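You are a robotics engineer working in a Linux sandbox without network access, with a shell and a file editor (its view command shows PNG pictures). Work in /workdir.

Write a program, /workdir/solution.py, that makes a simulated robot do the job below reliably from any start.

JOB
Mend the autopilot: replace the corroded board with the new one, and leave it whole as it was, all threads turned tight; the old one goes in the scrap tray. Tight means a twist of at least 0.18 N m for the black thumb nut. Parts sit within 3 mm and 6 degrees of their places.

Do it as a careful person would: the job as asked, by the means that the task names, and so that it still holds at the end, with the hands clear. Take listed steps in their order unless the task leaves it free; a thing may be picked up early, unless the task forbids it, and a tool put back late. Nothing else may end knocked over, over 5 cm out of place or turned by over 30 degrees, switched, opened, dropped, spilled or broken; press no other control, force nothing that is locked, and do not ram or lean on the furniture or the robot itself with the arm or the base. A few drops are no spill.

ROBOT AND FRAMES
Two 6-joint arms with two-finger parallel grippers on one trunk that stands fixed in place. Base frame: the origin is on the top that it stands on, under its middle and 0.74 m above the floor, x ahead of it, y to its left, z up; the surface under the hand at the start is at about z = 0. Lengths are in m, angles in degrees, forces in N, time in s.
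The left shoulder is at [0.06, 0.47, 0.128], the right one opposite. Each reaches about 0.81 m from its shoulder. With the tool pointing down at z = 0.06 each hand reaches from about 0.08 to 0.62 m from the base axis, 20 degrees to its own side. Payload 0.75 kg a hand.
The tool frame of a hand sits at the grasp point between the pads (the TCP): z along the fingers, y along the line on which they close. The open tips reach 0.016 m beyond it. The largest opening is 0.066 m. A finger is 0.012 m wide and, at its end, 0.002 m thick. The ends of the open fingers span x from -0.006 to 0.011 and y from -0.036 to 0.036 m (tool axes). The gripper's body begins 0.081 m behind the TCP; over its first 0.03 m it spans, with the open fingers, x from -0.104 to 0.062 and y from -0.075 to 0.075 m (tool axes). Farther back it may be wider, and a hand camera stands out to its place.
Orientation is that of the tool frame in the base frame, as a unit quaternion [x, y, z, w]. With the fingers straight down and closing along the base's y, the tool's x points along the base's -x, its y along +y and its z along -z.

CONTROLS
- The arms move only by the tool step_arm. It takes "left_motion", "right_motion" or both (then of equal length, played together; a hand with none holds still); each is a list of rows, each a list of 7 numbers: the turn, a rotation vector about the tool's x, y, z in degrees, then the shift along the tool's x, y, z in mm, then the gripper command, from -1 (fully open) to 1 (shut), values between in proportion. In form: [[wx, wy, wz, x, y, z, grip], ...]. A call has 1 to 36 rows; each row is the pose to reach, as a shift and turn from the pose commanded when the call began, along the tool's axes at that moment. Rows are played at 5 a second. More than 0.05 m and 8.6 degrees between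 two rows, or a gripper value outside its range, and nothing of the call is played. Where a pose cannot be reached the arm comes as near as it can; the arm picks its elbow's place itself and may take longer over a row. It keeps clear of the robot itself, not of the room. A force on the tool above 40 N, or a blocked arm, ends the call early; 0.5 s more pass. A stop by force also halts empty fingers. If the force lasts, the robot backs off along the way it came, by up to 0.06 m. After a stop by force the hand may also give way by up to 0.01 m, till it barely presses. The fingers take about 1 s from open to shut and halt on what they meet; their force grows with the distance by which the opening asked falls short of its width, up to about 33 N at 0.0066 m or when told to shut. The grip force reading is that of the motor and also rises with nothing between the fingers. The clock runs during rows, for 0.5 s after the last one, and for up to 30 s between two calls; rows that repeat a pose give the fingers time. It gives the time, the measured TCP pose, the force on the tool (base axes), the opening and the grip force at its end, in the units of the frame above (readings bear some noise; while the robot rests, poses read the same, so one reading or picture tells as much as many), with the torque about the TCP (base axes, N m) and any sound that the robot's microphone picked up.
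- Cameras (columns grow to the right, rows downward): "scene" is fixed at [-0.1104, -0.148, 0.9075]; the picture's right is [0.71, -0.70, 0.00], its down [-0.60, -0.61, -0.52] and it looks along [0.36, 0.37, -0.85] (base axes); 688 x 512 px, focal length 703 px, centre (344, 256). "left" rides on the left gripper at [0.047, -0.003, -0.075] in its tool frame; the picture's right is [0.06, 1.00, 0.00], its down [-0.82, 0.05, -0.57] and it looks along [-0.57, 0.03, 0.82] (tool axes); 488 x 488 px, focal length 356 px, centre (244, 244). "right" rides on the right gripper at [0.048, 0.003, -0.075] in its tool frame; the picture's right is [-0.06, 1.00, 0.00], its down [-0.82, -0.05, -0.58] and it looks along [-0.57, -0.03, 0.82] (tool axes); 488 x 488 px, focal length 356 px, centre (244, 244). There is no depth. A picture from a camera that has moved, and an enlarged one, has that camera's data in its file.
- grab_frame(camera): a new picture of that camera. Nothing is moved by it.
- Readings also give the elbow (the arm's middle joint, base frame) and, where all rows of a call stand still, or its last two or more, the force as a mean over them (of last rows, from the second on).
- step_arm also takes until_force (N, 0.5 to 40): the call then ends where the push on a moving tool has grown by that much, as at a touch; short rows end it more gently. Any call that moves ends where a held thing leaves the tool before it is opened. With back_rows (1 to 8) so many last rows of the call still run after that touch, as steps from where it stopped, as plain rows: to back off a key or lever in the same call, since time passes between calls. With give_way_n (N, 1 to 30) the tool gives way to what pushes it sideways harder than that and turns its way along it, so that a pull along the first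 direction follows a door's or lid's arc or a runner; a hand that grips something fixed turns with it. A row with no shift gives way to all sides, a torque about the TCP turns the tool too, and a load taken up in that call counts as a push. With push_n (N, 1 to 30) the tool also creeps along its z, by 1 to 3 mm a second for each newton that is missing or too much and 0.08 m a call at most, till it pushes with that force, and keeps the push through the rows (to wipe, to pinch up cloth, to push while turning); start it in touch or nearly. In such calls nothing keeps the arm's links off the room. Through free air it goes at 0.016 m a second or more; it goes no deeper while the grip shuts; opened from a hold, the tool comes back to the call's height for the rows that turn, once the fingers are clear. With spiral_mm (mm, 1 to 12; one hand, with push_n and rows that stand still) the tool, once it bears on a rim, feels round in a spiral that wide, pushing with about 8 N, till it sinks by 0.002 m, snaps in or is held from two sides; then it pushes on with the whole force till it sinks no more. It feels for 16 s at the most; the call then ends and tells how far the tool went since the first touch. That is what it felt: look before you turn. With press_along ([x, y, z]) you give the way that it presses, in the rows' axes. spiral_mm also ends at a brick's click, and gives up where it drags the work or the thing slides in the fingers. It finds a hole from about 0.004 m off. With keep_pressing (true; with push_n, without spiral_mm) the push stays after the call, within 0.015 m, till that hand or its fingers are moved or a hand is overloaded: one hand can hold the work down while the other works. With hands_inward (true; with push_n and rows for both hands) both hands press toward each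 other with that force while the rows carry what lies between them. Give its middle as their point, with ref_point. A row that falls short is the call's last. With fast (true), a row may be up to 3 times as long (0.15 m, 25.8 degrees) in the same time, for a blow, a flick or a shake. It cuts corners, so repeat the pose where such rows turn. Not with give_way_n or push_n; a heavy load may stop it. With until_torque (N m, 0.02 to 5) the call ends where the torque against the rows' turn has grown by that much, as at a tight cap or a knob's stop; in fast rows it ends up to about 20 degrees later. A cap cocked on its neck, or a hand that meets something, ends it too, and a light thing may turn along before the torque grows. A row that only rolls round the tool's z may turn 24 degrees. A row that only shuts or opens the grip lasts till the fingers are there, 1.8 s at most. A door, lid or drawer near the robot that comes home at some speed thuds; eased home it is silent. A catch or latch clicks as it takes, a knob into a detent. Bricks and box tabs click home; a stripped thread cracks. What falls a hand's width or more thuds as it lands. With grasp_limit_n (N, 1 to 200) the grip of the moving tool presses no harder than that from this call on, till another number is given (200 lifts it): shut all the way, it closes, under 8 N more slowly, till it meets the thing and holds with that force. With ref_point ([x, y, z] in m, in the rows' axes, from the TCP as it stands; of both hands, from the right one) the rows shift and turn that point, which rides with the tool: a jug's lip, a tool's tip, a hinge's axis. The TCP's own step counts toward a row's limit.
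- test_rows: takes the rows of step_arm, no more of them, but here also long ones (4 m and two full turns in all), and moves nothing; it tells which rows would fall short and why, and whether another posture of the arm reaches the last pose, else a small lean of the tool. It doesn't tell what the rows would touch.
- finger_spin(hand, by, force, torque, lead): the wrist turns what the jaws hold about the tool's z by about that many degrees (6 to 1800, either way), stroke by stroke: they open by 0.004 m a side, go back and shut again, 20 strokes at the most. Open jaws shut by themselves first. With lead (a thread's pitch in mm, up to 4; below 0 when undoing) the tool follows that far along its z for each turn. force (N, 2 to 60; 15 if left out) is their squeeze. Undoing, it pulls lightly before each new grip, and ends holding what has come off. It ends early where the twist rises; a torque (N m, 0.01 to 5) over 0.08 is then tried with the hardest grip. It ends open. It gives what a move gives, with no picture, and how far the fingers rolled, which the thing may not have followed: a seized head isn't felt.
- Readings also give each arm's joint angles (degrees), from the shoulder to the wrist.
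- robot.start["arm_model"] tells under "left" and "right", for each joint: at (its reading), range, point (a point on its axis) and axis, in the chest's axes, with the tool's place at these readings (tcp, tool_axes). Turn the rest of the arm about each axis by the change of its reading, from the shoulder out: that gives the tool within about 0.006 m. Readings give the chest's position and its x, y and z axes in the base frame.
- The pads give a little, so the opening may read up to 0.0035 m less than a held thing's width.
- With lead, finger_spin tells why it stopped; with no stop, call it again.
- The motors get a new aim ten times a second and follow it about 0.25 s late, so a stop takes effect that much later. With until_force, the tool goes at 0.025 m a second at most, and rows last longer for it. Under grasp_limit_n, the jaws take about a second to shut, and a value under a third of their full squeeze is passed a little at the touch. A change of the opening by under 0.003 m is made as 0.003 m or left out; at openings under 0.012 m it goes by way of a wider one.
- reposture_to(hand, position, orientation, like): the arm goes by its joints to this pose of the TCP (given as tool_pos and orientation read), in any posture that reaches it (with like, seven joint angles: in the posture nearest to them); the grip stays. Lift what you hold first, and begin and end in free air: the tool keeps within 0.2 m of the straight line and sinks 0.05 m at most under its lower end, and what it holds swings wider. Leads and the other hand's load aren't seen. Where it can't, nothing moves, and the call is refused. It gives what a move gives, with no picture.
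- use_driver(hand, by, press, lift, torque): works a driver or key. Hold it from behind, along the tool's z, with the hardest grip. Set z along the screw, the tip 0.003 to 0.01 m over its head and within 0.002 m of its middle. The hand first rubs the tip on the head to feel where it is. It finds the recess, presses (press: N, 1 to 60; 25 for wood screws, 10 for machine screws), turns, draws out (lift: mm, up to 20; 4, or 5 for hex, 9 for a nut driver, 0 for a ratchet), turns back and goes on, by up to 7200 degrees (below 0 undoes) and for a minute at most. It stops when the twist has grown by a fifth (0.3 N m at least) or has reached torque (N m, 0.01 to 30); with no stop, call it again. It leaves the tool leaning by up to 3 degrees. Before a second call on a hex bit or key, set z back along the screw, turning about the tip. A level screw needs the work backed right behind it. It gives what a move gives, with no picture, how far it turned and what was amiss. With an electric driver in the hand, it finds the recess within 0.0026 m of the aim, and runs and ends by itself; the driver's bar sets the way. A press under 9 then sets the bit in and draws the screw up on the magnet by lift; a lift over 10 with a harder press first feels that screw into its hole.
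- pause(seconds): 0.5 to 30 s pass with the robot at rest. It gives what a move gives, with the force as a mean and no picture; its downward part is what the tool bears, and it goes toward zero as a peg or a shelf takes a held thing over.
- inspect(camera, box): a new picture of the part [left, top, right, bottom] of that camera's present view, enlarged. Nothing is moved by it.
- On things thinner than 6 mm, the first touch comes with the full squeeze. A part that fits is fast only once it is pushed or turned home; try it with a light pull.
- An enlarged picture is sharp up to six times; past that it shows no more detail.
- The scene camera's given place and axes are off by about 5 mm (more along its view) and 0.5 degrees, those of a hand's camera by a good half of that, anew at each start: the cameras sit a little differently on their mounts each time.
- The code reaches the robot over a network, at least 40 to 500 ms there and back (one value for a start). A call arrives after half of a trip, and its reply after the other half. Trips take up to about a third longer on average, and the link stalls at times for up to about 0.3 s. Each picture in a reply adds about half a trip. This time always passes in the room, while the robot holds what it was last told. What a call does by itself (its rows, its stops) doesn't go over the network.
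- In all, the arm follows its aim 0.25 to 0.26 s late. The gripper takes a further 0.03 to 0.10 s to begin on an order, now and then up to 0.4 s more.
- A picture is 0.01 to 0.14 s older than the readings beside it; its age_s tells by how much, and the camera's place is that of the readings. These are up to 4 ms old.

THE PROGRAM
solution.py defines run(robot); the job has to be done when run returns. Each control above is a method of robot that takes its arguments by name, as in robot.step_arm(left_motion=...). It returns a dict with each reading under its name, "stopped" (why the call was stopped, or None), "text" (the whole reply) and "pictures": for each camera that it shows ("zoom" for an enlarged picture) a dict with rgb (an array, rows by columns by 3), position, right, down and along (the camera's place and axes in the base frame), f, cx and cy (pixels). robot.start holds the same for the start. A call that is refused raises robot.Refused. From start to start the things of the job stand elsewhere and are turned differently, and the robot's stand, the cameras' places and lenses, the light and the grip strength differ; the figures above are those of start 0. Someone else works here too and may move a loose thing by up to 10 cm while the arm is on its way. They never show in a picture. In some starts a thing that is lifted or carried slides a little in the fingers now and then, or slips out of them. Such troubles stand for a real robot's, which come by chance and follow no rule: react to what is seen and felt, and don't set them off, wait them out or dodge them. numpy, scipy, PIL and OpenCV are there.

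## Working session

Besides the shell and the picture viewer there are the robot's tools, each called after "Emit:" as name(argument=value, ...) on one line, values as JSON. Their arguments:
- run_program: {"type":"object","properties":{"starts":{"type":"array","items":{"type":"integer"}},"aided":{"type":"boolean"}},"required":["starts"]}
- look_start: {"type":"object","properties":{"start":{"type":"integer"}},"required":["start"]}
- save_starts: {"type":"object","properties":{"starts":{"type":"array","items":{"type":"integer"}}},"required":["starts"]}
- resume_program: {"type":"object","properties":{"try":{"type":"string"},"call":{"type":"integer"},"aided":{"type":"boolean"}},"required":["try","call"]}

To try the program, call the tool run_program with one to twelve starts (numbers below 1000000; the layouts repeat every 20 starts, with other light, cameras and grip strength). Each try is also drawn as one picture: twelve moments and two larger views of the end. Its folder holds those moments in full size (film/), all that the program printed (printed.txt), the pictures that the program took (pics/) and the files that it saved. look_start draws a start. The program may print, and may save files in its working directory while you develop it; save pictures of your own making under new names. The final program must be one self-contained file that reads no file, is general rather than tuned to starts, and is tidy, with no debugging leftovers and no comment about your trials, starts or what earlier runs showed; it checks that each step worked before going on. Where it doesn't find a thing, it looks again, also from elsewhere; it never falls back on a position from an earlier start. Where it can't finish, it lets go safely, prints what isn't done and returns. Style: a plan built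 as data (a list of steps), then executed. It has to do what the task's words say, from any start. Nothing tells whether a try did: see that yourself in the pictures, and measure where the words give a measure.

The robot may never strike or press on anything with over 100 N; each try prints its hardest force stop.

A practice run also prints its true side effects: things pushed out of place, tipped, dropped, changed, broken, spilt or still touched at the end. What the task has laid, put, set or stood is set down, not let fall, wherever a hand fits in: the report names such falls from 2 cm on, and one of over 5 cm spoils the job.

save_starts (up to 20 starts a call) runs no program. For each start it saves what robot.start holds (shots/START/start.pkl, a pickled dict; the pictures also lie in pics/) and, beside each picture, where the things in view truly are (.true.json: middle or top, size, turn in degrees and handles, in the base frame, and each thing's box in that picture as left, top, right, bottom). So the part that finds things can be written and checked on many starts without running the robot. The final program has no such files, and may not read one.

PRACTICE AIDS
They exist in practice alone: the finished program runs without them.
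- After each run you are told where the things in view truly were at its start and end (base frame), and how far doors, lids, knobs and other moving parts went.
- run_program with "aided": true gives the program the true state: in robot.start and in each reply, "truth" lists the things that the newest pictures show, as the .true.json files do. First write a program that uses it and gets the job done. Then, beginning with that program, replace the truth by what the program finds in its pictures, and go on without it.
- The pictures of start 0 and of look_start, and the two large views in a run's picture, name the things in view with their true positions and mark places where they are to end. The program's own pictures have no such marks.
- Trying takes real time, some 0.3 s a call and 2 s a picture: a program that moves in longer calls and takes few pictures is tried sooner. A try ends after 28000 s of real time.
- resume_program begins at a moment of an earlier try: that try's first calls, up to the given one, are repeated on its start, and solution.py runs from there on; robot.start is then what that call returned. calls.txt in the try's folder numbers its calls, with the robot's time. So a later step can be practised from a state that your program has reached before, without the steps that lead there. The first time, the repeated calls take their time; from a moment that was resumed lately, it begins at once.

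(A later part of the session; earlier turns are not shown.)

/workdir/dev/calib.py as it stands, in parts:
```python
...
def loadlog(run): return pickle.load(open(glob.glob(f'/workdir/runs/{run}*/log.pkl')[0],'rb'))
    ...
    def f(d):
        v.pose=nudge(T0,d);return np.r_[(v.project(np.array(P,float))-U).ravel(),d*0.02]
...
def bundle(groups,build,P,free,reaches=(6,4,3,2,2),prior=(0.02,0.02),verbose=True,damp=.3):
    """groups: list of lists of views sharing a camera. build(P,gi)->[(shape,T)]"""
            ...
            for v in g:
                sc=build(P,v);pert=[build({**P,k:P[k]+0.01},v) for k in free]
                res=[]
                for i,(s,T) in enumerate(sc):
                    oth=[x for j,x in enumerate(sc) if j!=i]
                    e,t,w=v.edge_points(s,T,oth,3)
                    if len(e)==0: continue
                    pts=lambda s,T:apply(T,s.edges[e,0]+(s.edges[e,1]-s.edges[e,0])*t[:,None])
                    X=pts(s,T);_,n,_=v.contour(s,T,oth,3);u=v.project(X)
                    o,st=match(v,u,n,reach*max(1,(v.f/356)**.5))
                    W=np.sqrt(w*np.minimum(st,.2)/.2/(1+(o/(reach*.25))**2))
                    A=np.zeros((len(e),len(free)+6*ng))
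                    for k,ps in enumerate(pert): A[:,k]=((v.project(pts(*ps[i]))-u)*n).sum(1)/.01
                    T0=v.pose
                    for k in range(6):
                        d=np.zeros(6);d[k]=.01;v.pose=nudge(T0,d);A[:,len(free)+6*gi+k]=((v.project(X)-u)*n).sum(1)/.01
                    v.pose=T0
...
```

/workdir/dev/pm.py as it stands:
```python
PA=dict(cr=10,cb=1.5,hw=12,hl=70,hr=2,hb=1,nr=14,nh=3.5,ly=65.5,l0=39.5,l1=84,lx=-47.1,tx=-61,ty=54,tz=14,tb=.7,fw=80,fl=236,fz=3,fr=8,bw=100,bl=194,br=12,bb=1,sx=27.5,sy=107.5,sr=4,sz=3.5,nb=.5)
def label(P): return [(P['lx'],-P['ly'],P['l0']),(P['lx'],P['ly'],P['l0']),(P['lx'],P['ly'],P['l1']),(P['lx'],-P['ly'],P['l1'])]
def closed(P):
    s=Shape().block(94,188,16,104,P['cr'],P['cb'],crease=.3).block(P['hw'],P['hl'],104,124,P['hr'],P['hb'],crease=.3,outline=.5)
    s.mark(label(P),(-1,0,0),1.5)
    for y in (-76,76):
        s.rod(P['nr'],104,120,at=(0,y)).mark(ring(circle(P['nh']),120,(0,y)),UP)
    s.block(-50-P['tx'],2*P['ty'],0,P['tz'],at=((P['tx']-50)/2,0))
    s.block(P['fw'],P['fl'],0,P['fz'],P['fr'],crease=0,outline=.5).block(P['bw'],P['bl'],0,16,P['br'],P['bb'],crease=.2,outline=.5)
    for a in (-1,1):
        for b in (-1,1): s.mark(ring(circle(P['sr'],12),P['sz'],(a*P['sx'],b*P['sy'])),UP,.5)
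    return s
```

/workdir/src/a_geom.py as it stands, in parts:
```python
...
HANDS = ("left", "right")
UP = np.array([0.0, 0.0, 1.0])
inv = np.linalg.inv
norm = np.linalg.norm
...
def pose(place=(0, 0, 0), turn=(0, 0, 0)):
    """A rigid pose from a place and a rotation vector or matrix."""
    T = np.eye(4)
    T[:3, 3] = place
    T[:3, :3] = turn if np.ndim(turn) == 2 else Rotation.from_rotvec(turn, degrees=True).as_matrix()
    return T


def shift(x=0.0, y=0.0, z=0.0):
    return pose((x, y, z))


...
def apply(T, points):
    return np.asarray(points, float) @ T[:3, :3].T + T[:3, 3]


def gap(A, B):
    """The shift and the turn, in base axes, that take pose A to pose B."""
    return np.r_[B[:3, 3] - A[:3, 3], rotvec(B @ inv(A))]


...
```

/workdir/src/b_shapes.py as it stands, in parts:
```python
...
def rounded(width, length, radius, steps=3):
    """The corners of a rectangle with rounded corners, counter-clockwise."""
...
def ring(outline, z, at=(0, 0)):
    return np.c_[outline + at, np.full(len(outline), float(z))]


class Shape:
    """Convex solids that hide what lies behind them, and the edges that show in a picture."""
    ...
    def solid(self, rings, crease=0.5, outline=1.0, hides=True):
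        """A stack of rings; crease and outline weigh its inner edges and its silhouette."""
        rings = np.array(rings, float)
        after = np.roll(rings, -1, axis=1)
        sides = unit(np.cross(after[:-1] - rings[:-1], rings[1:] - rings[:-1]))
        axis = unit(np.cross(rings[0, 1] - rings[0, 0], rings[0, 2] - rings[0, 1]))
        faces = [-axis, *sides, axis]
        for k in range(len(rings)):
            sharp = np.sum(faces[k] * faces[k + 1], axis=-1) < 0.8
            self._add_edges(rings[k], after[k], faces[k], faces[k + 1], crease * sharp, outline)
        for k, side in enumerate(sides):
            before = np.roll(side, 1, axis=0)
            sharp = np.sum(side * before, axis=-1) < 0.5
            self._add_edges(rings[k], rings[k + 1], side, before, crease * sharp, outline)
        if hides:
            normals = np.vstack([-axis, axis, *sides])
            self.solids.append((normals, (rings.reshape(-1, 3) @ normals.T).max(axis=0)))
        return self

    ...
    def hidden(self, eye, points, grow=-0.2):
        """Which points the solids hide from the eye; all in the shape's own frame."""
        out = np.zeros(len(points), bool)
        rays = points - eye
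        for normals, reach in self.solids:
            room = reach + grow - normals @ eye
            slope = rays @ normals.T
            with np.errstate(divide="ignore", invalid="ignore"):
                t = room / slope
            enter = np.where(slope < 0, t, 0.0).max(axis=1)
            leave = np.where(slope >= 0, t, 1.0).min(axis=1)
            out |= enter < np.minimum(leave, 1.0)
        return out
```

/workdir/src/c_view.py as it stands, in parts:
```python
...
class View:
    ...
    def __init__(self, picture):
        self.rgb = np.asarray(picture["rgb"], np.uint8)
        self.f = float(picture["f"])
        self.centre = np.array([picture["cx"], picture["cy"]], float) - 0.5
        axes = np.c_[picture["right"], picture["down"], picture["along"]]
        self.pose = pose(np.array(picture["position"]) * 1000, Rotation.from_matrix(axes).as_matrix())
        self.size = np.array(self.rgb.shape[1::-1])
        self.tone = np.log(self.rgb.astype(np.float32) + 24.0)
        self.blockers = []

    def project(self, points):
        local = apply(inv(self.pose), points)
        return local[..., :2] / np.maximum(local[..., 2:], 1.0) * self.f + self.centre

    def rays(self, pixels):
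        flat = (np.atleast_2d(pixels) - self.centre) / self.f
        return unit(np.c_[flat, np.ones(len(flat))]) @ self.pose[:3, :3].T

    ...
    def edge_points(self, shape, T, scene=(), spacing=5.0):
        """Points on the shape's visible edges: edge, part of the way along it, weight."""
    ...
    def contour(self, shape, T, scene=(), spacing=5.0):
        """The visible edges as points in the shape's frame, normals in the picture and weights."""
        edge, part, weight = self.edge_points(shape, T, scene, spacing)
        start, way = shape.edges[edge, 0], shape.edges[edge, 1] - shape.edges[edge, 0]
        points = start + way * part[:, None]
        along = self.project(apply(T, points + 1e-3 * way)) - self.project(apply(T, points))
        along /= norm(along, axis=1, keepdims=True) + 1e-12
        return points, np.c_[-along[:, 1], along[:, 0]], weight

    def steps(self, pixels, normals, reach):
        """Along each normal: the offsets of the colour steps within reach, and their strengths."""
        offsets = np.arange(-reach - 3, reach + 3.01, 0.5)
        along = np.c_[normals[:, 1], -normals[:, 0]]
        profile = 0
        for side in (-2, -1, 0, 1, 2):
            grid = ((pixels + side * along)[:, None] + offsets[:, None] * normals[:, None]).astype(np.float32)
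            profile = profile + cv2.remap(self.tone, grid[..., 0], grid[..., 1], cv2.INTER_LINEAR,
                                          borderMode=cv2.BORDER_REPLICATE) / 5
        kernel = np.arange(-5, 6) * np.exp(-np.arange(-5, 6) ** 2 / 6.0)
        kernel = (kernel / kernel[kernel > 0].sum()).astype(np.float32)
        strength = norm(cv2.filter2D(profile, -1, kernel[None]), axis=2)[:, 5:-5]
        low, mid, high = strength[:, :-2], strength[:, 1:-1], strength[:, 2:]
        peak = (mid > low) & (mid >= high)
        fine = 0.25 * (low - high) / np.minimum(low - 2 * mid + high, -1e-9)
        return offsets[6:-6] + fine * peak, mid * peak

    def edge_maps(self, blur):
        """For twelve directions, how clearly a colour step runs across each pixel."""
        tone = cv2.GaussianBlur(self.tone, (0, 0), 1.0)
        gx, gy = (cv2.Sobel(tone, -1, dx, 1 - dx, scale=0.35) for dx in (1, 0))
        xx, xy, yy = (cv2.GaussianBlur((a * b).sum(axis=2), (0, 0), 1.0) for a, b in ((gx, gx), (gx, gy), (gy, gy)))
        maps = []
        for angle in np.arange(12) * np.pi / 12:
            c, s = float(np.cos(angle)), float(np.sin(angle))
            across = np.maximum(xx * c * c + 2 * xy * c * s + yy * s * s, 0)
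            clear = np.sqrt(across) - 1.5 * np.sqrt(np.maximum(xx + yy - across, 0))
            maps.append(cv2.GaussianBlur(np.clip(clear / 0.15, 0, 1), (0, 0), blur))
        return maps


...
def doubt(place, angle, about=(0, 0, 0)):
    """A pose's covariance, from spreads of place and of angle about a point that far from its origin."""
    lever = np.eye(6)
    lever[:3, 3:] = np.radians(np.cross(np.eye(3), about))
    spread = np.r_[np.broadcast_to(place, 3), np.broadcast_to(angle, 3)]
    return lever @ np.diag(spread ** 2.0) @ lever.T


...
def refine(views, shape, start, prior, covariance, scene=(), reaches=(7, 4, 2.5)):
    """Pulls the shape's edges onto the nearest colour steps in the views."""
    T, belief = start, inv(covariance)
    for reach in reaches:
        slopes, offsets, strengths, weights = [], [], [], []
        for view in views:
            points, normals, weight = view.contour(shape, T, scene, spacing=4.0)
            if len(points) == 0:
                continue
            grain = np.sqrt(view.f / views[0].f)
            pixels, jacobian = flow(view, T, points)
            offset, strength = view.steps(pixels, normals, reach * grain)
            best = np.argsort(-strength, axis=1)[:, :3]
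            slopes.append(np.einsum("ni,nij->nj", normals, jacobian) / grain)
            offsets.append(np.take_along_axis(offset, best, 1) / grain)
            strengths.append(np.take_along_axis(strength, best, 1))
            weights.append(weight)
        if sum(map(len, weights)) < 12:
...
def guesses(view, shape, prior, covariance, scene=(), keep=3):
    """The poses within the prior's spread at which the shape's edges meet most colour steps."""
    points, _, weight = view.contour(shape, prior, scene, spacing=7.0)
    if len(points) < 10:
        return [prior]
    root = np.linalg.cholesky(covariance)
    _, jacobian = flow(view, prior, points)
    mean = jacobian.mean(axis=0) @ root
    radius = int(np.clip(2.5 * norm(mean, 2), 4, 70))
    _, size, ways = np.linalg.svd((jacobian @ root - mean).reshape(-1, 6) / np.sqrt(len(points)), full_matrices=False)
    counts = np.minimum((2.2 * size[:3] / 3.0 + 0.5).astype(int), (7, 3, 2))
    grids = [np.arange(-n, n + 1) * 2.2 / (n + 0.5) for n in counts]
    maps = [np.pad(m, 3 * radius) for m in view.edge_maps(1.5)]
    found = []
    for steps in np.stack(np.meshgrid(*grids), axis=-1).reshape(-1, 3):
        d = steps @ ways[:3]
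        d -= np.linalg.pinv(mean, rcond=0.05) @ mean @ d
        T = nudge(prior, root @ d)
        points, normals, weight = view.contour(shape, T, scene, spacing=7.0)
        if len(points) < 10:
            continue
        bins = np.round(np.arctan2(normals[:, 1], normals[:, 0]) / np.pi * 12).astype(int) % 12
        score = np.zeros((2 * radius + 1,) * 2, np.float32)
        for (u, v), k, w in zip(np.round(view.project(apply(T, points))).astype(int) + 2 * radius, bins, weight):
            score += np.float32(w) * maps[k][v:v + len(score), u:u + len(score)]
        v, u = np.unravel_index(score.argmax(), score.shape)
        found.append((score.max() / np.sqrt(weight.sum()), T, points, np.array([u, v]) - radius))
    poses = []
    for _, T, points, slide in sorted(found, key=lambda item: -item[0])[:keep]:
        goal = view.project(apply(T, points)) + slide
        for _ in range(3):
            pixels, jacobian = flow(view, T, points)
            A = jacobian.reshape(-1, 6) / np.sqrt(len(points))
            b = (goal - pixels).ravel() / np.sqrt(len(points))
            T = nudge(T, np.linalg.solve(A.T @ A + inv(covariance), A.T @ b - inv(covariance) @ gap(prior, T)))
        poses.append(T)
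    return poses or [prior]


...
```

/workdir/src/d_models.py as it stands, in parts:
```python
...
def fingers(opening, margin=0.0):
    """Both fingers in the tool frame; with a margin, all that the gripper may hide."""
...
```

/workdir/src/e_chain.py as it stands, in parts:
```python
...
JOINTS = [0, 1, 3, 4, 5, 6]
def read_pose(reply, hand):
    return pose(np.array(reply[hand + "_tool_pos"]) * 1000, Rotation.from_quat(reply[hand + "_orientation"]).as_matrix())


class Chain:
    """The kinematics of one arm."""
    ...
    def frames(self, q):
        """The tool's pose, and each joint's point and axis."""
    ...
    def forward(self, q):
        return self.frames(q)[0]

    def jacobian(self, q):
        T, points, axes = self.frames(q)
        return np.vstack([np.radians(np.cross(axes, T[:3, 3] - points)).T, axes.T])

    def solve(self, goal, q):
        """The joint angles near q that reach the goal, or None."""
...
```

```bash
cd /workdir; cat > /tmp/a.py <<'EOF'
exec(open('dev/calib.py').read())
G=pickle.load(open('/tmp/G5.pkl','rb'));L=loadlog('005')
for h in HANDS:
    K=Chain(L[0][2],h);print(h,'cmd-read | true-read | cam-read | jointread-read')
    rows=[]
    for g in G:
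        v=g[0]
        if v.h!=h: continue
        qj=np.array(v.r[h+'_joint angles'])[JOINTS];q=K.solve(v.tool,qj);qt=K.solve(v.pose@inv(v.mount),qj)
        if not rows: M0=inv(v.tool)@v.read
        qcam=K.solve(v.read@inv(M0),qj)
        qc=L[v.call-1][1].get('qc',q)
        rows.append((qc-q,qt-q,qcam-q,qj-q,gap(v.tool,v.pose@inv(v.mount)),gap(K.forward(qc),v.tool),gap(K.forward(qc),v.pose@inv(v.mount)),gap(v.read@inv(M0),v.pose@inv(v.mount)),gap(K.forward(qj),v.pose@inv(v.mount))))
    rows=np.array(rows)
    if h=='left':
        for r in rows[1:29]: print(r[0],r[1],r[2],r[3])
    for nm,sl in (('sweep',slice(1,29)),('dither',slice(29,37)),('side',slice(37,45))):
        print(nm,'cmd-read q',rows[sl,0].mean(0),rows[sl,0].std(0),'\n  read-cmd',rows[sl,5].std(0),'true-cmd',rows[sl,6].std(0),'\n  true-read',rows[sl,4].std(0),'true-cam',rows[sl,7].std(0),'true-jr',rows[sl,8].std(0))
    for r in rows[45:]: print(r[1],r[4])
EOF
time python3 /tmp/a.py
```

```text
left cmd-read | true-read | cam-read | jointread-read
[ 0.06 -1.26 -0.2   0.23  0.26  0.07] [ 0.9   0.99 -0.68 -2.37  0.73  0.84] [ 0.06  0.01 -0.08  0.01  0.21  0.03] [ 0.02  0.06  0.03  0.01  0.02 -0.01]
[ 0.24 -1.05 -0.01  0.12  0.04  0.3 ] [ 0.88  0.92 -0.59 -2.36  0.61  0.9 ] [-0.01 -0.03 -0.03  0.08  0.09  0.  ] [-0.05 -0.08  0.07  0.05 -0.05 -0.03]
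[ 0.12 -0.76 -0.32  0.11  0.25  0.23] [ 0.92  0.96 -0.68 -2.34  0.73  0.95] [ 0.05  0.04 -0.13  0.14  0.17  0.04] [-0.02 -0.04  0.01 -0.01  0.01  0.05]
[ 0.2  -0.53 -0.28  0.23  0.27  0.41] [ 0.92  0.94 -0.6  -2.37  0.72  1.06] [-0.01 -0.03  0.07  0.09  0.05  0.05] [ 0.01 -0.06  0.1   0.06 -0.03  0.08]
[ 0.24 -0.34 -0.11  0.11  0.21  0.51] [ 0.87  0.91 -0.62 -2.29  0.78  1.  ] [-0.04 -0.01 -0.05  0.06  0.13 -0.06] [-0.   -0.02  0.03  0.09 -0.04 -0.07]
[ 0.12 -0.35 -0.04  0.29  0.12  0.08] [ 0.88  0.95 -0.65 -2.35  0.76  1.02] [ 0.05  0.03 -0.05  0.03  0.11  0.14] [0.03 0.02 0.04 0.03 0.02 0.05]
[ 0.33 -0.47 -0.07  0.16 -0.02  0.28] [ 0.87  0.97 -0.68 -2.29  0.81  0.98] [-0.05  0.   -0.    0.09  0.06  0.02] [-0.01 -0.05  0.07  0.04 -0.06 -0.  ]
[ 0.1  -0.75 -0.35 -0.2   0.04 -0.  ] [ 0.87  0.96 -0.68 -2.34  0.71  0.94] [ 0.03 -0.01 -0.06  0.02  0.05  0.04] [ 0.02  0.02  0.04  0.03 -0.06 -0.03]
[-0.13 -0.97 -0.63 -0.1  -0.11 -0.21] [ 0.94  0.94 -0.65 -2.43  0.76  1.1 ] [ 0.02  0.02 -0.11 -0.02  0.13  0.03] [ 0.03  0.05 -0.   -0.02 -0.05  0.01]
[-0.35 -1.23 -0.85  0.01 -0.06 -0.5 ] [ 0.98  0.9  -0.62 -2.49  0.74  1.11] [ 0.05 -0.02 -0.04 -0.03  0.1   0.02] [ 0.06  0.04  0.04 -0.06 -0.05 -0.02]
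[-0.15 -1.49 -0.81 -0.18 -0.01 -0.22] [ 0.95  0.96 -0.7  -2.43  0.79  1.1 ] [ 0.01 -0.03  0.01  0.01  0.04  0.09] [ 0.01 -0.07  0.03  0.   -0.06  0.1 ]
[-0.33 -1.66 -0.95 -0.07 -0.   -0.47] [ 0.88  0.99 -0.7  -2.37  0.77  1.03] [-0.07  0.03 -0.1   0.05  0.17  0.03] [-0.02  0.01  0.03  0.07  0.    0.1 ]
[-0.37 -1.53 -1.03 -0.04  0.1  -0.32] [ 0.87  0.94 -0.65 -2.37  0.68  0.84] [-0.04  0.01 -0.07  0.06  0.1  -0.11] [-0.01 -0.01  0.01  0.04 -0.04 -0.09]
[-0.21 -1.58 -1.07 -0.03 -0.21 -0.2 ] [ 0.93  0.92 -0.62 -2.38  0.62  0.96] [ 0.01  0.   -0.1   0.06  0.09  0.03] [ 0.   -0.01  0.01 -0.   -0.1   0.07]
[-0.25 -1.46 -1.   -0.03 -0.01 -0.45] [ 0.86  0.94 -0.6  -2.35  0.56  0.77] [-0.05  0.01 -0.07  0.05  0.08 -0.1 ] [ 0.01 -0.04  0.03  0.05 -0.05 -0.12]
[-0.26 -1.57 -1.16 -0.04 -0.15 -0.5 ] [ 0.88  0.97 -0.67 -2.38  0.61  0.78] [-0.04  0.04 -0.13  0.09  0.11 -0.1 ] [-0.05  0.01  0.02  0.09 -0.04 -0.13]
[-0.19 -1.52 -1.2  -0.17 -0.1  -0.45] [ 0.95  0.92 -0.56 -2.46  0.51  0.92] [ 0.05  0.02 -0.05 -0.01  0.04  0.05] [ 0.07 -0.    0.04 -0.09 -0.05  0.07]
[-0.12 -1.38 -1.34 -0.19  0.08  0.06] [ 0.89  0.96 -0.64 -2.36  0.58  0.86] [-0.03  0.01 -0.1   0.08  0.14 -0.  ] [-0.01 -0.01  0.04  0.04 -0.02  0.03]
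[-0.24 -1.64 -0.91 -0.21 -0.27 -0.08] [ 0.88  0.83 -0.38 -2.33  0.23  0.9 ] [ 0.04 -0.02  0.   -0.02 -0.05  0.1 ] [ 0.02 -0.02  0.13 -0.03 -0.12  0.14]
[-0.21 -1.46 -1.03 -0.25  0.07 -0.25] [ 0.94  0.95 -0.62 -2.47  0.54  0.83] [ 0.08 -0.01  0.   -0.05 -0.02  0.07] [ 0.1  -0.09  0.15 -0.02 -0.12  0.02]
[-0.11 -1.53 -1.15 -0.29 -0.01 -0.26] [ 0.93  0.99 -0.71 -2.46  0.7   0.86] [ 0.02  0.11 -0.19  0.03  0.2   0.01] [-0.05  0.09 -0.02 -0.01  0.05 -0.04]
[ 0.13 -1.35 -0.72  0.2   0.01 -0.06] [ 0.86  0.93 -0.62 -2.31  0.6   0.73] [ 0.   -0.08  0.05  0.13  0.04 -0.04] [-0.06 -0.08  0.16  0.03 -0.09 -0.09]
[ 0.15 -1.06 -0.45  0.22  0.08  0.08] [ 0.93  0.92 -0.58 -2.49  0.57  0.87] [ 0.   -0.03  0.02 -0.02  0.05  0.02] [ 0.01 -0.04  0.08 -0.1  -0.06  0.  ]
[ 0.21 -0.69 -0.5   0.13  0.39  0.2 ] [ 0.93  1.03 -0.73 -2.4   0.72  0.83] [-0.03  0.12 -0.15  0.09  0.19 -0.06] [ 0.02  0.08 -0.12  0.06  0.09 -0.03]
[ 0.09 -0.56 -0.27  0.05  0.18  0.13] [ 0.85  0.95 -0.63 -2.28  0.61  0.71] [-0.01 -0.06  0.04  0.11  0.06 -0.07] [-0.05 -0.03  0.07  0.03 -0.06 -0.05]
[ 0.08 -0.28 -0.23  0.19  0.17  0.3 ] [ 0.93  0.9  -0.58 -2.41  0.53  0.95] [ 0.01 -0.   -0.07  0.05  0.09  0.08] [-0.01 -0.01  0.05  0.02 -0.03  0.07]
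[ 0.31 -0.44 -0.1  -0.02 -0.21  0.44] [ 0.9   0.95 -0.53 -2.39  0.5   0.83] [ 0.05  0.08 -0.09 -0.01  0.15 -0.01] [-0.02 -0.02  0.03 -0.04 -0.05 -0.04]
[ 0.08 -0.27 -0.53  0.35  0.34  0.19] [ 0.87  0.93 -0.62 -2.35  0.68  1.  ] [-0.04 -0.03 -0.    0.08  0.14  0.16] [-0.01 -0.    0.05  0.08 -0.05 -0.04]
sweep cmd-read q [-0.02 -1.04 -0.62  0.02  0.05 -0.03] [0.21 0.48 0.41 0.17 0.16 0.3 ] 
  read-cmd [2.59 0.58 5.42 0.59 0.76 0.15] true-cmd [2.53 0.64 5.42 0.58 0.73 0.15] 
  true-read [0.21 0.29 0.17 0.08 0.06 0.06] true-cam [0.24 0.27 0.17 0.07 0.04 0.04] true-jr [0.25 0.39 0.28 0.08 0.05 0.06]
dither cmd-read q [ 0.   -1.   -0.51  0.11 -0.02 -0.07] [0.09 0.14 0.13 0.08 0.13 0.1 ] 
  read-cmd [0.61 0.54 1.3  0.1  0.16 0.06] true-cmd [0.64 0.49 1.32 0.13 0.16 0.06] 
  true-read [0.09 0.12 0.13 0.08 0.04 0.03] true-cam [0.1  0.07 0.18 0.03 0.03 0.02] true-jr [0.21 0.24 0.27 0.07 0.05 0.03]
side cmd-read q [ 0.21 -0.35 -0.22  0.11  0.26  0.24] [0.09 0.12 0.21 0.12 0.2  0.11] 
  read-cmd [0.34 0.47 0.6  0.12 0.14 0.16] true-cmd [0.29 0.47 0.62 0.11 0.11 0.13] 
  true-read [0.09 0.02 0.14 0.07 0.04 0.06] true-cam [0.13 0.14 0.12 0.03 0.02 0.03] true-jr [0.18 0.17 0.27 0.04 0.04 0.05]
[ 0.87  0.84 -0.52 -2.3   0.39  0.83] [ 2.27  0.02 -3.27  2.07 -1.27 -0.28]
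[ 0.82  0.64 -0.04 -2.28 -0.12  0.74] [ 2.36  0.24 -4.23  1.72 -1.59 -0.35]
[ 1.02  0.67 -0.15 -2.48 -0.07  0.96] [ 1.26 -0.51 -4.89  1.84 -1.59 -0.29]
[ 0.48  0.69  0.21 -1.67 -0.77  0.01] [ 3.06  0.46 -5.75  1.28 -0.99 -0.86]
[ 0.72  0.91 -0.11 -1.78 -0.03  0.66] [ 1.54  0.26 -5.59  1.82 -0.62 -0.47]
[ 1.08  1.24 -1.16 -2.73  1.17  0.76] [ 2.28 -0.07 -2.9   2.83 -0.98 -0.7 ]
[ 0.74  1.13 -0.97 -2.23  0.91  0.57] [ 2.23 -0.22 -2.83  2.17 -1.3  -0.  ]
[ 1.25  0.83 -0.76 -2.92  0.48  1.48] [-1.18 -0.42 -4.75  2.48 -0.28 -1.36]
[ 0.66  1.47 -1.45 -2.01  1.25  0.85] [ 1.98 -1.18 -5.57  2.23 -0.4  -0.42]
[ 1.17  1.96 -2.51 -3.12  2.28  2.27] [-0.41 -2.07 -6.49  3.4   0.29 -1.11]
[ 0.56  1.11 -0.56 -2.49  0.46  0.56] [ 4.45 -1.62 -2.1   1.46 -2.01 -0.71]
[ 0.67  1.4  -0.47 -2.78  0.28  1.16] [ 3.99 -4.13 -0.57  0.99 -2.14 -0.83]
[ 1.4   1.15 -0.14 -3.02 -0.19  1.87] [ 2.69 -1.21 -3.34  1.72 -1.58 -0.59]
[ 1.08  0.9  -0.7  -2.41  0.67  1.01] [ 1.23 -0.42 -3.53  2.49 -1.13  0.12]
right cmd-read | true-read | cam-read | jointread-read
sweep cmd-read q [-0.   -1.16 -0.49  0.02 -0.12  0.04] [0.34 0.65 0.33 0.18 0.23 0.22] 
  read-cmd [3.16 1.21 6.62 0.75 0.65 0.19] true-cmd [3.09 1.24 6.56 0.78 0.61 0.19] 
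  true-read [0.31 0.14 0.16 0.09 0.08 0.05] true-cam [0.23 0.1  0.13 0.08 0.04 0.02] true-jr [0.32 0.2  0.39 0.08 0.07 0.04]
dither cmd-read q [ 0.04 -1.09 -0.44 -0.05 -0.19  0.03] [0.1  0.17 0.29 0.11 0.21 0.11] 
  read-cmd [0.99 1.12 1.65 0.24 0.19 0.16] true-cmd [1.02 1.04 1.65 0.21 0.2  0.15] 
  true-read [0.14 0.14 0.06 0.05 0.04 0.03] true-cam [0.17 0.07 0.09 0.03 0.05 0.01] true-jr [0.24 0.2  0.24 0.06 0.07 0.04]
side cmd-read q [ 0.38 -0.38 -0.18  0.08  0.03  0.25] [0.07 0.16 0.24 0.14 0.26 0.06] 
  read-cmd [0.53 0.52 0.74 0.19 0.16 0.09] true-cmd [0.59 0.53 0.79 0.18 0.15 0.07] 
  true-read [0.15 0.13 0.11 0.06 0.05 0.04] true-cam [0.12 0.12 0.09 0.04 0.02 0.02] true-jr [0.31 0.23 0.19 0.03 0.04 0.06]
[ 0.29 -0.91  1.49 -0.12 -1.41 -1.58] [-2.04  0.67  0.05  0.64 -0.54  1.85]
[-0.02 -0.25  0.64  0.23 -0.85 -1.63] [-0.23  0.93 -1.18  0.55  0.01  1.62]
[ 0.01 -0.47  0.97  0.18 -1.21 -1.83] [-0.23  0.99 -0.64  0.73 -0.45  1.73]
[ 0.01 -0.1   0.41  0.16 -0.59 -1.76] [-0.28  0.68 -1.29  0.36 -0.01  1.75]
[-0.02 -0.06  0.38  0.22 -0.57 -2.02] [-0.24  0.69 -1.53  0.37  0.06  1.97]
[ 0.09 -0.26  0.64  0.02 -0.75 -1.81] [-0.55  0.72 -1.17  0.32 -0.18  1.9 ]
[ 0.14  0.09  0.24  0.28 -0.64 -1.84] [-0.33  1.48 -1.37  0.33 -0.82  1.49]
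[ 0.1  -0.54  1.15 -0.05 -1.42 -1.74] [-0.2   0.69 -0.72  0.64 -1.03  1.47]
[ 0.36 -0.63  1.22 -0.09 -1.74 -1.9 ] [-1.33  1.45 -0.54  0.92 -1.68  1.21]
[-0.18 -0.3   0.44  0.4  -0.95 -2.07] [ 0.3   1.07 -0.11  0.16  0.28  2.01]
[-0.3  -0.2   0.17  0.56 -0.91 -2.27] [-0.17  1.28 -0.24 -0.24  0.29  1.87]
[-0.05 -0.08  0.26  0.45 -0.79 -2.07] [-0.72  1.5  -0.51  0.2  -0.27  1.87]
[ 0.   -0.68  1.45  0.25 -1.16 -1.84] [-0.77  0.75 -1.21  0.8   0.04  1.73]
real	0m1.619s
user	0m1.169s
sys	0m0.593s
```

```bash
cd /workdir; cat >> src/e_chain.py <<'EOF'

    def torques(self, q, payload=0.0):
        """Roughly the torque (N m) that the arm's weight and a payload (kg) put on each joint."""
        T, points, axes = self.frames(q)
        masses = [(1, 0.9, (points[1] + 3 * points[2]) / 4), (2, 0.7, points[3]), (3, 0.4, points[4]),
                  (5, 0.8, apply(T, (0, 0, -110))), (5, payload, T[:3, 3])]
        return np.array([sum(m * 9.81e-3 * np.cross(c - points[j], -UP) @ axes[j] for link, m, c in masses if link >= j)
                         for j in range(6)])
EOF
cat > /tmp/a.py <<'EOF'
exec(open('dev/calib.py').read());exec(open('dev/pm.py').read())
PA=pickle.load(open('dev/PA.pkl','rb'))
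G=pickle.load(open('/tmp/G5.pkl','rb'));L=loadlog('005')
for h in HANDS:
    K=Chain(L[0][2],h);A=[];b=[]
    gs=[g for g in G if g[0].h==h];gs=gs[:1]+gs[45:]
    for g in gs:
        v=g[0];f=refine(g,closed(PA),v.T,v.T,doubt(3,2),reaches=(3,2));v.pose=v.T@inv(f.pose)@v.pose
        q=K.solve(v.tool,np.array(v.r[h+'_joint angles'])[JOINTS]);J=K.jacobian(q);tau=K.torques(q);Rr=v.tool[:3,:3]
        A.append(np.c_[J,(J*tau)[:,1:5],np.kron(np.eye(2),Rr)]);b.append(gap(v.tool,v.pose@inv(v.mount)))
    A=np.array(A);b=np.array(b);W=np.array([1,1,1,5,5,5])/.3
    for nm,sd in (('off',[2]*6+[1e-4]*4+[1e-4]*6),('off+tool',[2]*6+[1e-4]*4+[2]*3+[.5]*3),('all',[2]*6+[.5]*4+[2]*3+[.5]*3)):
        AA=(A*W[None,:,None]).reshape(-1,16);bb=(b*W).ravel();H=AA.T@AA+np.diag(1/np.array(sd)**2)
        x=np.linalg.solve(H,AA.T@bb);print(h,nm,x,'\n   sd',np.sqrt(np.diag(inv(H))),'\n   res',(b-A@x).std(0))
    print(b-A@x);print(tau)
EOF
time python3 /tmp/a.py
```

```text
left off [ 0.9   1.01 -0.63 -2.37  0.51  0.85 -0.   -0.   -0.    0.    0.   -0.    0.   -0.   -0.   -0.  ] 
   sd [0.01 0.02 0.02 0.02 0.02 0.02 0.   0.   0.   0.   0.   0.   0.   0.   0.   0.  ] 
   res [0.98 0.76 1.23 0.44 0.39 0.18]
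left off+tool [ 0.87  0.98 -0.78 -2.35  0.73  0.77 -0.   -0.   -0.    0.    0.07 -0.16  1.19 -0.05 -0.15 -0.05] 
   sd [0.01 0.02 0.03 0.02 0.03 0.49 0.   0.   0.   0.   0.09 0.08 0.18 0.02 0.02 0.49] 
   res [0.81 0.66 1.17 0.45 0.36 0.18]
left all [ 0.89  1.41 -0.18 -2.36  0.7   0.8  -0.05 -0.12 -0.22 -0.48 -0.04 -0.08  0.88 -0.04 -0.18 -0.05] 
   sd [0.01 0.07 0.35 0.02 0.04 0.49 0.01 0.07 0.1  0.19 0.09 0.09 0.2  0.02 0.02 0.49] 
   res [0.84 0.62 0.93 0.45 0.37 0.18]
[[-0.07  0.12  0.17  0.13 -0.08  0.01]
 [ 0.04 -0.08  0.45 -0.19  0.06  0.04]
 [-0.17  0.32 -0.32 -0.46 -0.07 -0.01]
 [-0.63  0.08 -0.05 -0.45 -0.28  0.01]
 [ 1.01  0.43 -1.37 -0.85 -0.04 -0.47]
 [-0.59 -0.23 -0.52  0.06 -0.08 -0.06]
 [ 0.34 -0.69  1.2   0.73 -0.2  -0.42]
 [ 0.66 -0.18  0.16  0.21  0.24 -0.1 ]
 [-0.   -0.13  1.8   0.41 -0.4   0.03]
 [ 1.17 -0.11  0.53 -0.13  0.42  0.17]
 [ 1.4  -1.54  0.95  1.    1.16  0.04]
 [ 1.7   1.24 -0.48  0.04  0.17 -0.08]
 [ 0.73  0.32 -1.    0.04  0.05  0.14]
 [-1.2  -0.   -1.41 -0.11 -0.26  0.17]
 [-0.86 -1.    1.19  0.23 -0.17 -0.01]]
[ 0.    8.1   4.77 -0.08 -0.1   0.  ]
right off [ 0.05 -0.18  0.45  0.15 -0.78 -1.76  0.   -0.    0.   -0.   -0.    0.    0.   -0.    0.    0.  ] 
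   sd [0.01 0.02 0.03 0.02 0.03 0.02 0.   0.   0.   0.   0.   0.   0.   0.   0.   0.  ] 
   res [0.72 0.73 0.6  0.15 0.21 0.1 ]
right off+tool [ 0.07 -0.33  0.3   0.08 -0.51 -1.63  0.    0.    0.   -0.   -0.12  0.13  2.29 -0.22  0.08 -0.1 ] 
   sd [0.01 0.03 0.04 0.02 0.03 0.49 0.   0.   0.   0.   0.09 0.09 0.2  0.02 0.02 0.49] 
   res [0.41 0.31 0.57 0.09 0.14 0.08]
right all [ 0.07 -0.47 -0.03  0.08 -0.5  -1.64  0.01  0.07  0.16 -0.07 -0.11  0.12  2.39 -0.22  0.09 -0.1 ] 
   sd [0.01 0.08 0.37 0.02 0.04 0.49 0.01 0.08 0.1  0.19 0.09 0.09 0.21 0.02 0.02 0.49] 
   res [0.41 0.29 0.52 0.09 0.14 0.08]
[[ 0.38  0.06 -0.62  0.05  0.03 -0.05]
 [-1.15 -0.41  0.87  0.04 -0.39  0.05]
 [ 0.17  0.03 -0.17 -0.2   0.03 -0.17]
 [ 0.1  -0.32  0.08  0.02 -0.03 -0.  ]
 [ 0.05 -0.25 -0.26 -0.15 -0.08 -0.06]
 [ 0.33 -0.01 -0.33  0.01  0.13  0.17]
 [ 0.04 -0.11 -0.26  0.06  0.01  0.11]
 [-0.15  0.11 -0.82  0.03  0.14 -0.06]
 [ 0.04 -0.5  -0.27  0.   -0.1  -0.08]
 [-0.54 -0.02  0.07  0.18 -0.03 -0.01]
 [ 0.34  0.31  0.8  -0.02  0.12  0.07]
 [-0.18  0.5   0.81 -0.05  0.18 -0.02]
 [-0.57  0.4   0.5  -0.04  0.05  0.02]
 [ 0.2  -0.29 -0.37  0.1   0.06 -0.02]]
[ 0.   10.18  4.53 -0.09 -0.08 -0.  ]
real	0m1.664s
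user	0m1.326s
sys	0m0.486s
```

```bash
cd /workdir; python3 - <<'EOF'
s=open('src/c_view.py').read()
s=s.replace('''        self.tone = np.log(self.rgb.astype(np.float32) + 24.0)
''','''        self.tone = self.rgb.astype(np.float32)
''')
s=s.replace('''        strength = norm(cv2.filter2D(profile, -1, kernel[None]), axis=2)[:, 5:-5]
        low, mid, high = strength[:, :-2], strength[:, 1:-1], strength[:, 2:]
        peak = (mid > low) & (mid >= high)
        fine = 0.25 * (low - high) / np.minimum(low - 2 * mid + high, -1e-9)
        return offsets[6:-6] + fine * peak, mid * peak
''','''        slope = norm(cv2.filter2D(profile, -1, kernel[None]), axis=2)[:, 5:-5]
        low, mid, high = slope[:, :-2], slope[:, 1:-1], slope[:, 2:]
        peak = (mid > low) & (mid >= high)
        fine = 0.25 * (low - high) / np.minimum(low - 2 * mid + high, -1e-9)
        return offsets[6:-6] + fine * peak, mid * peak / (profile[:, 6:-6].mean(axis=2) + 24)
''')
s=s.replace('''        tone = cv2.GaussianBlur(self.tone, (0, 0), 1.0)
''','''        tone = cv2.GaussianBlur(np.log(self.tone + 24), (0, 0), 1.0)
''')
s=s.replace('''        """The visible edges as points in the shape's frame, normals in the picture and weights."""
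        edge, part, weight = self.edge_points(shape, T, scene, spacing)
        start, way = shape.edges[edge, 0], shape.edges[edge, 1] - shape.edges[edge, 0]
        points = start + way * part[:, None]
        along = self.project(apply(T, points + 1e-3 * way)) - self.project(apply(T, points))
        along /= norm(along, axis=1, keepdims=True) + 1e-12
        return points, np.c_[-along[:, 1], along[:, 0]], weight
''','''        """The visible edges as points and directions in the shape's frame, with weights."""
        edge, part, weight = self.edge_points(shape, T, scene, spacing)
        start, way = shape.edges[edge, 0], shape.edges[edge, 1] - shape.edges[edge, 0]
        return start + way * part[:, None], way, weight

    def normals(self, T, points, ways):
        along = self.project(apply(T, points + 1e-3 * ways)) - self.project(apply(T, points))
        return np.c_[-along[:, 1], along[:, 0]] / (norm(along, axis=1, keepdims=True) + 1e-12)
''')
s=s.replace('''            points, normals, weight = view.contour(shape, T, scene, spacing=4.0)
            if len(points) == 0:
                continue
''','''            points, ways, weight = view.contour(shape, T, scene, spacing=4.0)
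            if len(points) == 0:
                continue
            normals = view.normals(T, points, ways)
''')
s=s.replace('''    points, _, weight = view.contour(shape, prior, scene, spacing=7.0)''','''    points, tangents, weight = view.contour(shape, prior, scene, spacing=7.0)''')
s=s.replace('''        points, normals, weight = view.contour(shape, T, scene, spacing=7.0)
        if len(points) < 10:
            continue
        bins''','''        normals = view.normals(T, points, tangents)
        pixels = np.clip(np.round(view.project(apply(T, points))).astype(int), -2 * radius, view.size + 2 * radius - 1)
        bins''')
s=s.replace("in zip(np.round(view.project(apply(T, points))).astype(int) + 2 * radius, bins, weight):","in zip(pixels + 2 * radius, bins, weight):")
s=s.replace("found.append((score.max() / np.sqrt(weight.sum()), T, points, np.array([u, v]) - radius))","found.append((score.max(), T, np.array([u, v]) - radius))")
s=s.replace("for _, T, points, slide in sorted","for _, T, slide in sorted").replace("return poses or [prior]","return poses")
open('src/c_view.py','w').write(s)
s=open('dev/calib.py').read()
s=s.replace("_,n,_=v.contour(s,T,oth,3);","n=v.normals(T,*v.contour(s,T,oth,3)[:2]);")
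open('dev/calib.py','w').write(s)
s=open('src/b_shapes.py').read()
s=s.replace('''            room = reach + grow - normals @ eye
            slope = rays @ normals.T
''','''            near = np.flatnonzero(~out & (norm(np.cross(middle - eye, rays), axis=1) < (radius + 2) * lengths))
            room = reach + grow - normals @ eye
            slope = rays[near] @ normals.T
''').replace("out |= enter < np.minimum(leave, 1.0)","out[near] = enter < np.minimum(leave, 1.0)").replace("for normals, reach in self.solids:","lengths = norm(rays, axis=1)\n        for normals, reach, middle, radius in self.solids:")
s=s.replace('''            self.solids.append((normals, (rings.reshape(-1, 3) @ normals.T).max(axis=0)))
''','''            corners = rings.reshape(-1, 3)
            middle = corners.mean(axis=0)
            self.solids.append((normals, (corners @ normals.T).max(axis=0), middle, norm(corners - middle, axis=1).max()))
''')
open('src/b_shapes.py','w').write(s)
EOF
cat > /tmp/a.py <<'EOF'
exec(open('dev/calib.py').read());exec(open('dev/pm.py').read())
groups,P=pickle.load(open('/tmp/fing2.pkl','rb'))
def fing(P,op):
    s=Shape()
    for sg in (-1,1):
        def r(z,xa,xb,ya,yb): return ring(rounded(xb-xa,yb-ya,0),z,((xa+xb)/2,sg*(op/2+(ya+yb)/2)))
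        s.solid([r(-60,P['xa2'],P['xb2'],P['y1'],P['y2']),r(P['zt'],P['xa'],P['xb'],P['y0'],P['y0']+P['th'])],crease=0)
    return s
for g in groups:
    for v in g: v.tone=v.rgb.astype(np.float32);v.blockers=[]
bundle(groups,lambda P,v:[(fing(P,v.op),np.eye(4))],P,list(P),reaches=(3,3,2,2),prior=(.1,10))
PA=pickle.load(open('dev/PA.pkl','rb'));PA['sz']=4.6
G4=pickle.load(open('/tmp/G4.pkl','rb'));G=pickle.load(open('/tmp/G5.pkl','rb'))
for g in G4:
    for v in g:v.T=shift(360,50,0)
sel=G4+G[45:59]+G[104:]
for g in sel:
    for v in g: v.tone=v.rgb.astype(np.float32);v.blockers=[(fingers(v.op,.8),inv(v.mount))]
bundle(sel,lambda P,v:[(closed(P),v.T)],PA,list(PA),reaches=(3,2,2))
pickle.dump(PA,open('dev/PA.pkl','wb'))
L=loadlog('005')
for h in HANDS:
    K=Chain(L[0][2],h);prev=None;D=[]
    for n,k,r in L:
        if 'left_tool_pos' in r:
            qj=np.array(r[h+'_joint angles'])[JOINTS];q=K.solve(read_pose(r,h),qj)
            if n=='reposture_to' and k['hand']==h:
                qc=K.solve(pose(np.array(k['position'])*1000,Rotation.from_quat(k['orientation']).as_matrix()),q)
                D.append((qc-q,np.clip((q-prev)/1.,-1,1),K.torques(q)))
            prev=q
    D=np.array(D)
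    for j in range(6):
        A=np.c_[-D[:,2,j],D[:,1,j]];x=np.linalg.lstsq(A,D[:,0,j],rcond=1e-3)[0];print(h,j,x,(D[:,0,j]-A@x).std(),D[:,2,j].std())
EOF
time python3 /tmp/a.py
```

```text
med [0.2  0.1  0.18 0.1  0.17 0.04 0.07 0.1  0.07 0.06 0.06 0.06 0.08 0.09 0.07 0.04 0.06 0.07 0.05 0.05 0.06 0.05 0.06 0.06 0.06 0.06 0.05 0.05 0.05 0.05 0.04 0.06 0.07 0.04 0.09 0.08 0.06 0.04 0.06
 0.04 0.05 0.05 0.07 0.05]
zt=13.82(0.24) xa=-1.25(0.22) xb=8.69(0.22) y0=-0.07(0.02) th=1.77(0.04) xa2=-27.97(0.24) xb2=23.55(0.23) y1=7.41(0.04) y2=33.98(0.23)
med [0.22 0.11 0.32 0.23 0.35 0.25 0.28 0.35 0.58 0.53 0.29 0.25 0.37 0.53 0.54 0.34 0.35 0.43 0.13 0.27 0.26 0.38 0.3  0.39 0.5  0.29 0.32 0.45 0.33 0.32 0.19 0.31 0.49 0.22 0.25 0.3  0.23]
cr=10.05(0.02) cb=1.98(0.01) hw=12.71(0.03) hl=69.98(0.05) hr=1.72(0.10) hb=0.52(0.02) nr=13.25(0.01) nh=3.34(0.01) ly=65.20(0.02) l0=39.77(0.03) l1=84.32(0.02) lx=-47.39(0.01) tx=-59.93(0.01) ty=53.74(0.02) tz=14.72(0.03) tb=0.70(0.91) fw=79.35(0.07) fl=235.20(0.04) fz=4.13(0.11) fr=6.12(0.11) bw=100.21(0.03) bl=194.18(0.04) br=10.59(0.08) bb=0.89(0.02) sx=27.07(0.03) sy=107.99(0.03) sr=3.93(0.02) sz=4.71(0.06) nb=0.50(0.91)
left 0 [0.   0.27] 0.1010886344516638 0.0
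left 1 [0.13 0.57] 0.2785469039613679 1.8572598817645551
left 2 [0.12 0.51] 0.16959723494019308 0.12907641819043275
left 3 [1.01 0.23] 0.15327513966294565 0.14223371423100542
left 4 [0.48 0.13] 0.16447712027723108 0.0849406515013302
left 5 [-0.    0.38] 0.19153330882935227 8.091696035550918e-05
right 0 [0.   0.33] 0.12299989160558879 0.0
right 1 [0.12 0.72] 0.2978832533245759 2.054160580312812
right 2 [0.12 0.62] 0.3388989333317915 0.14550680611049518
right 3 [0.39 0.29] 0.11623814825485553 0.14370086732636003
right 4 [1.57 0.16] 0.19925446429979096 0.08360830386582185
right 5 [0.  0.5] 0.19657631428501285 1.2251863839119297e-05
real	0m26.478s
user	0m26.371s
sys	0m1.206s
```

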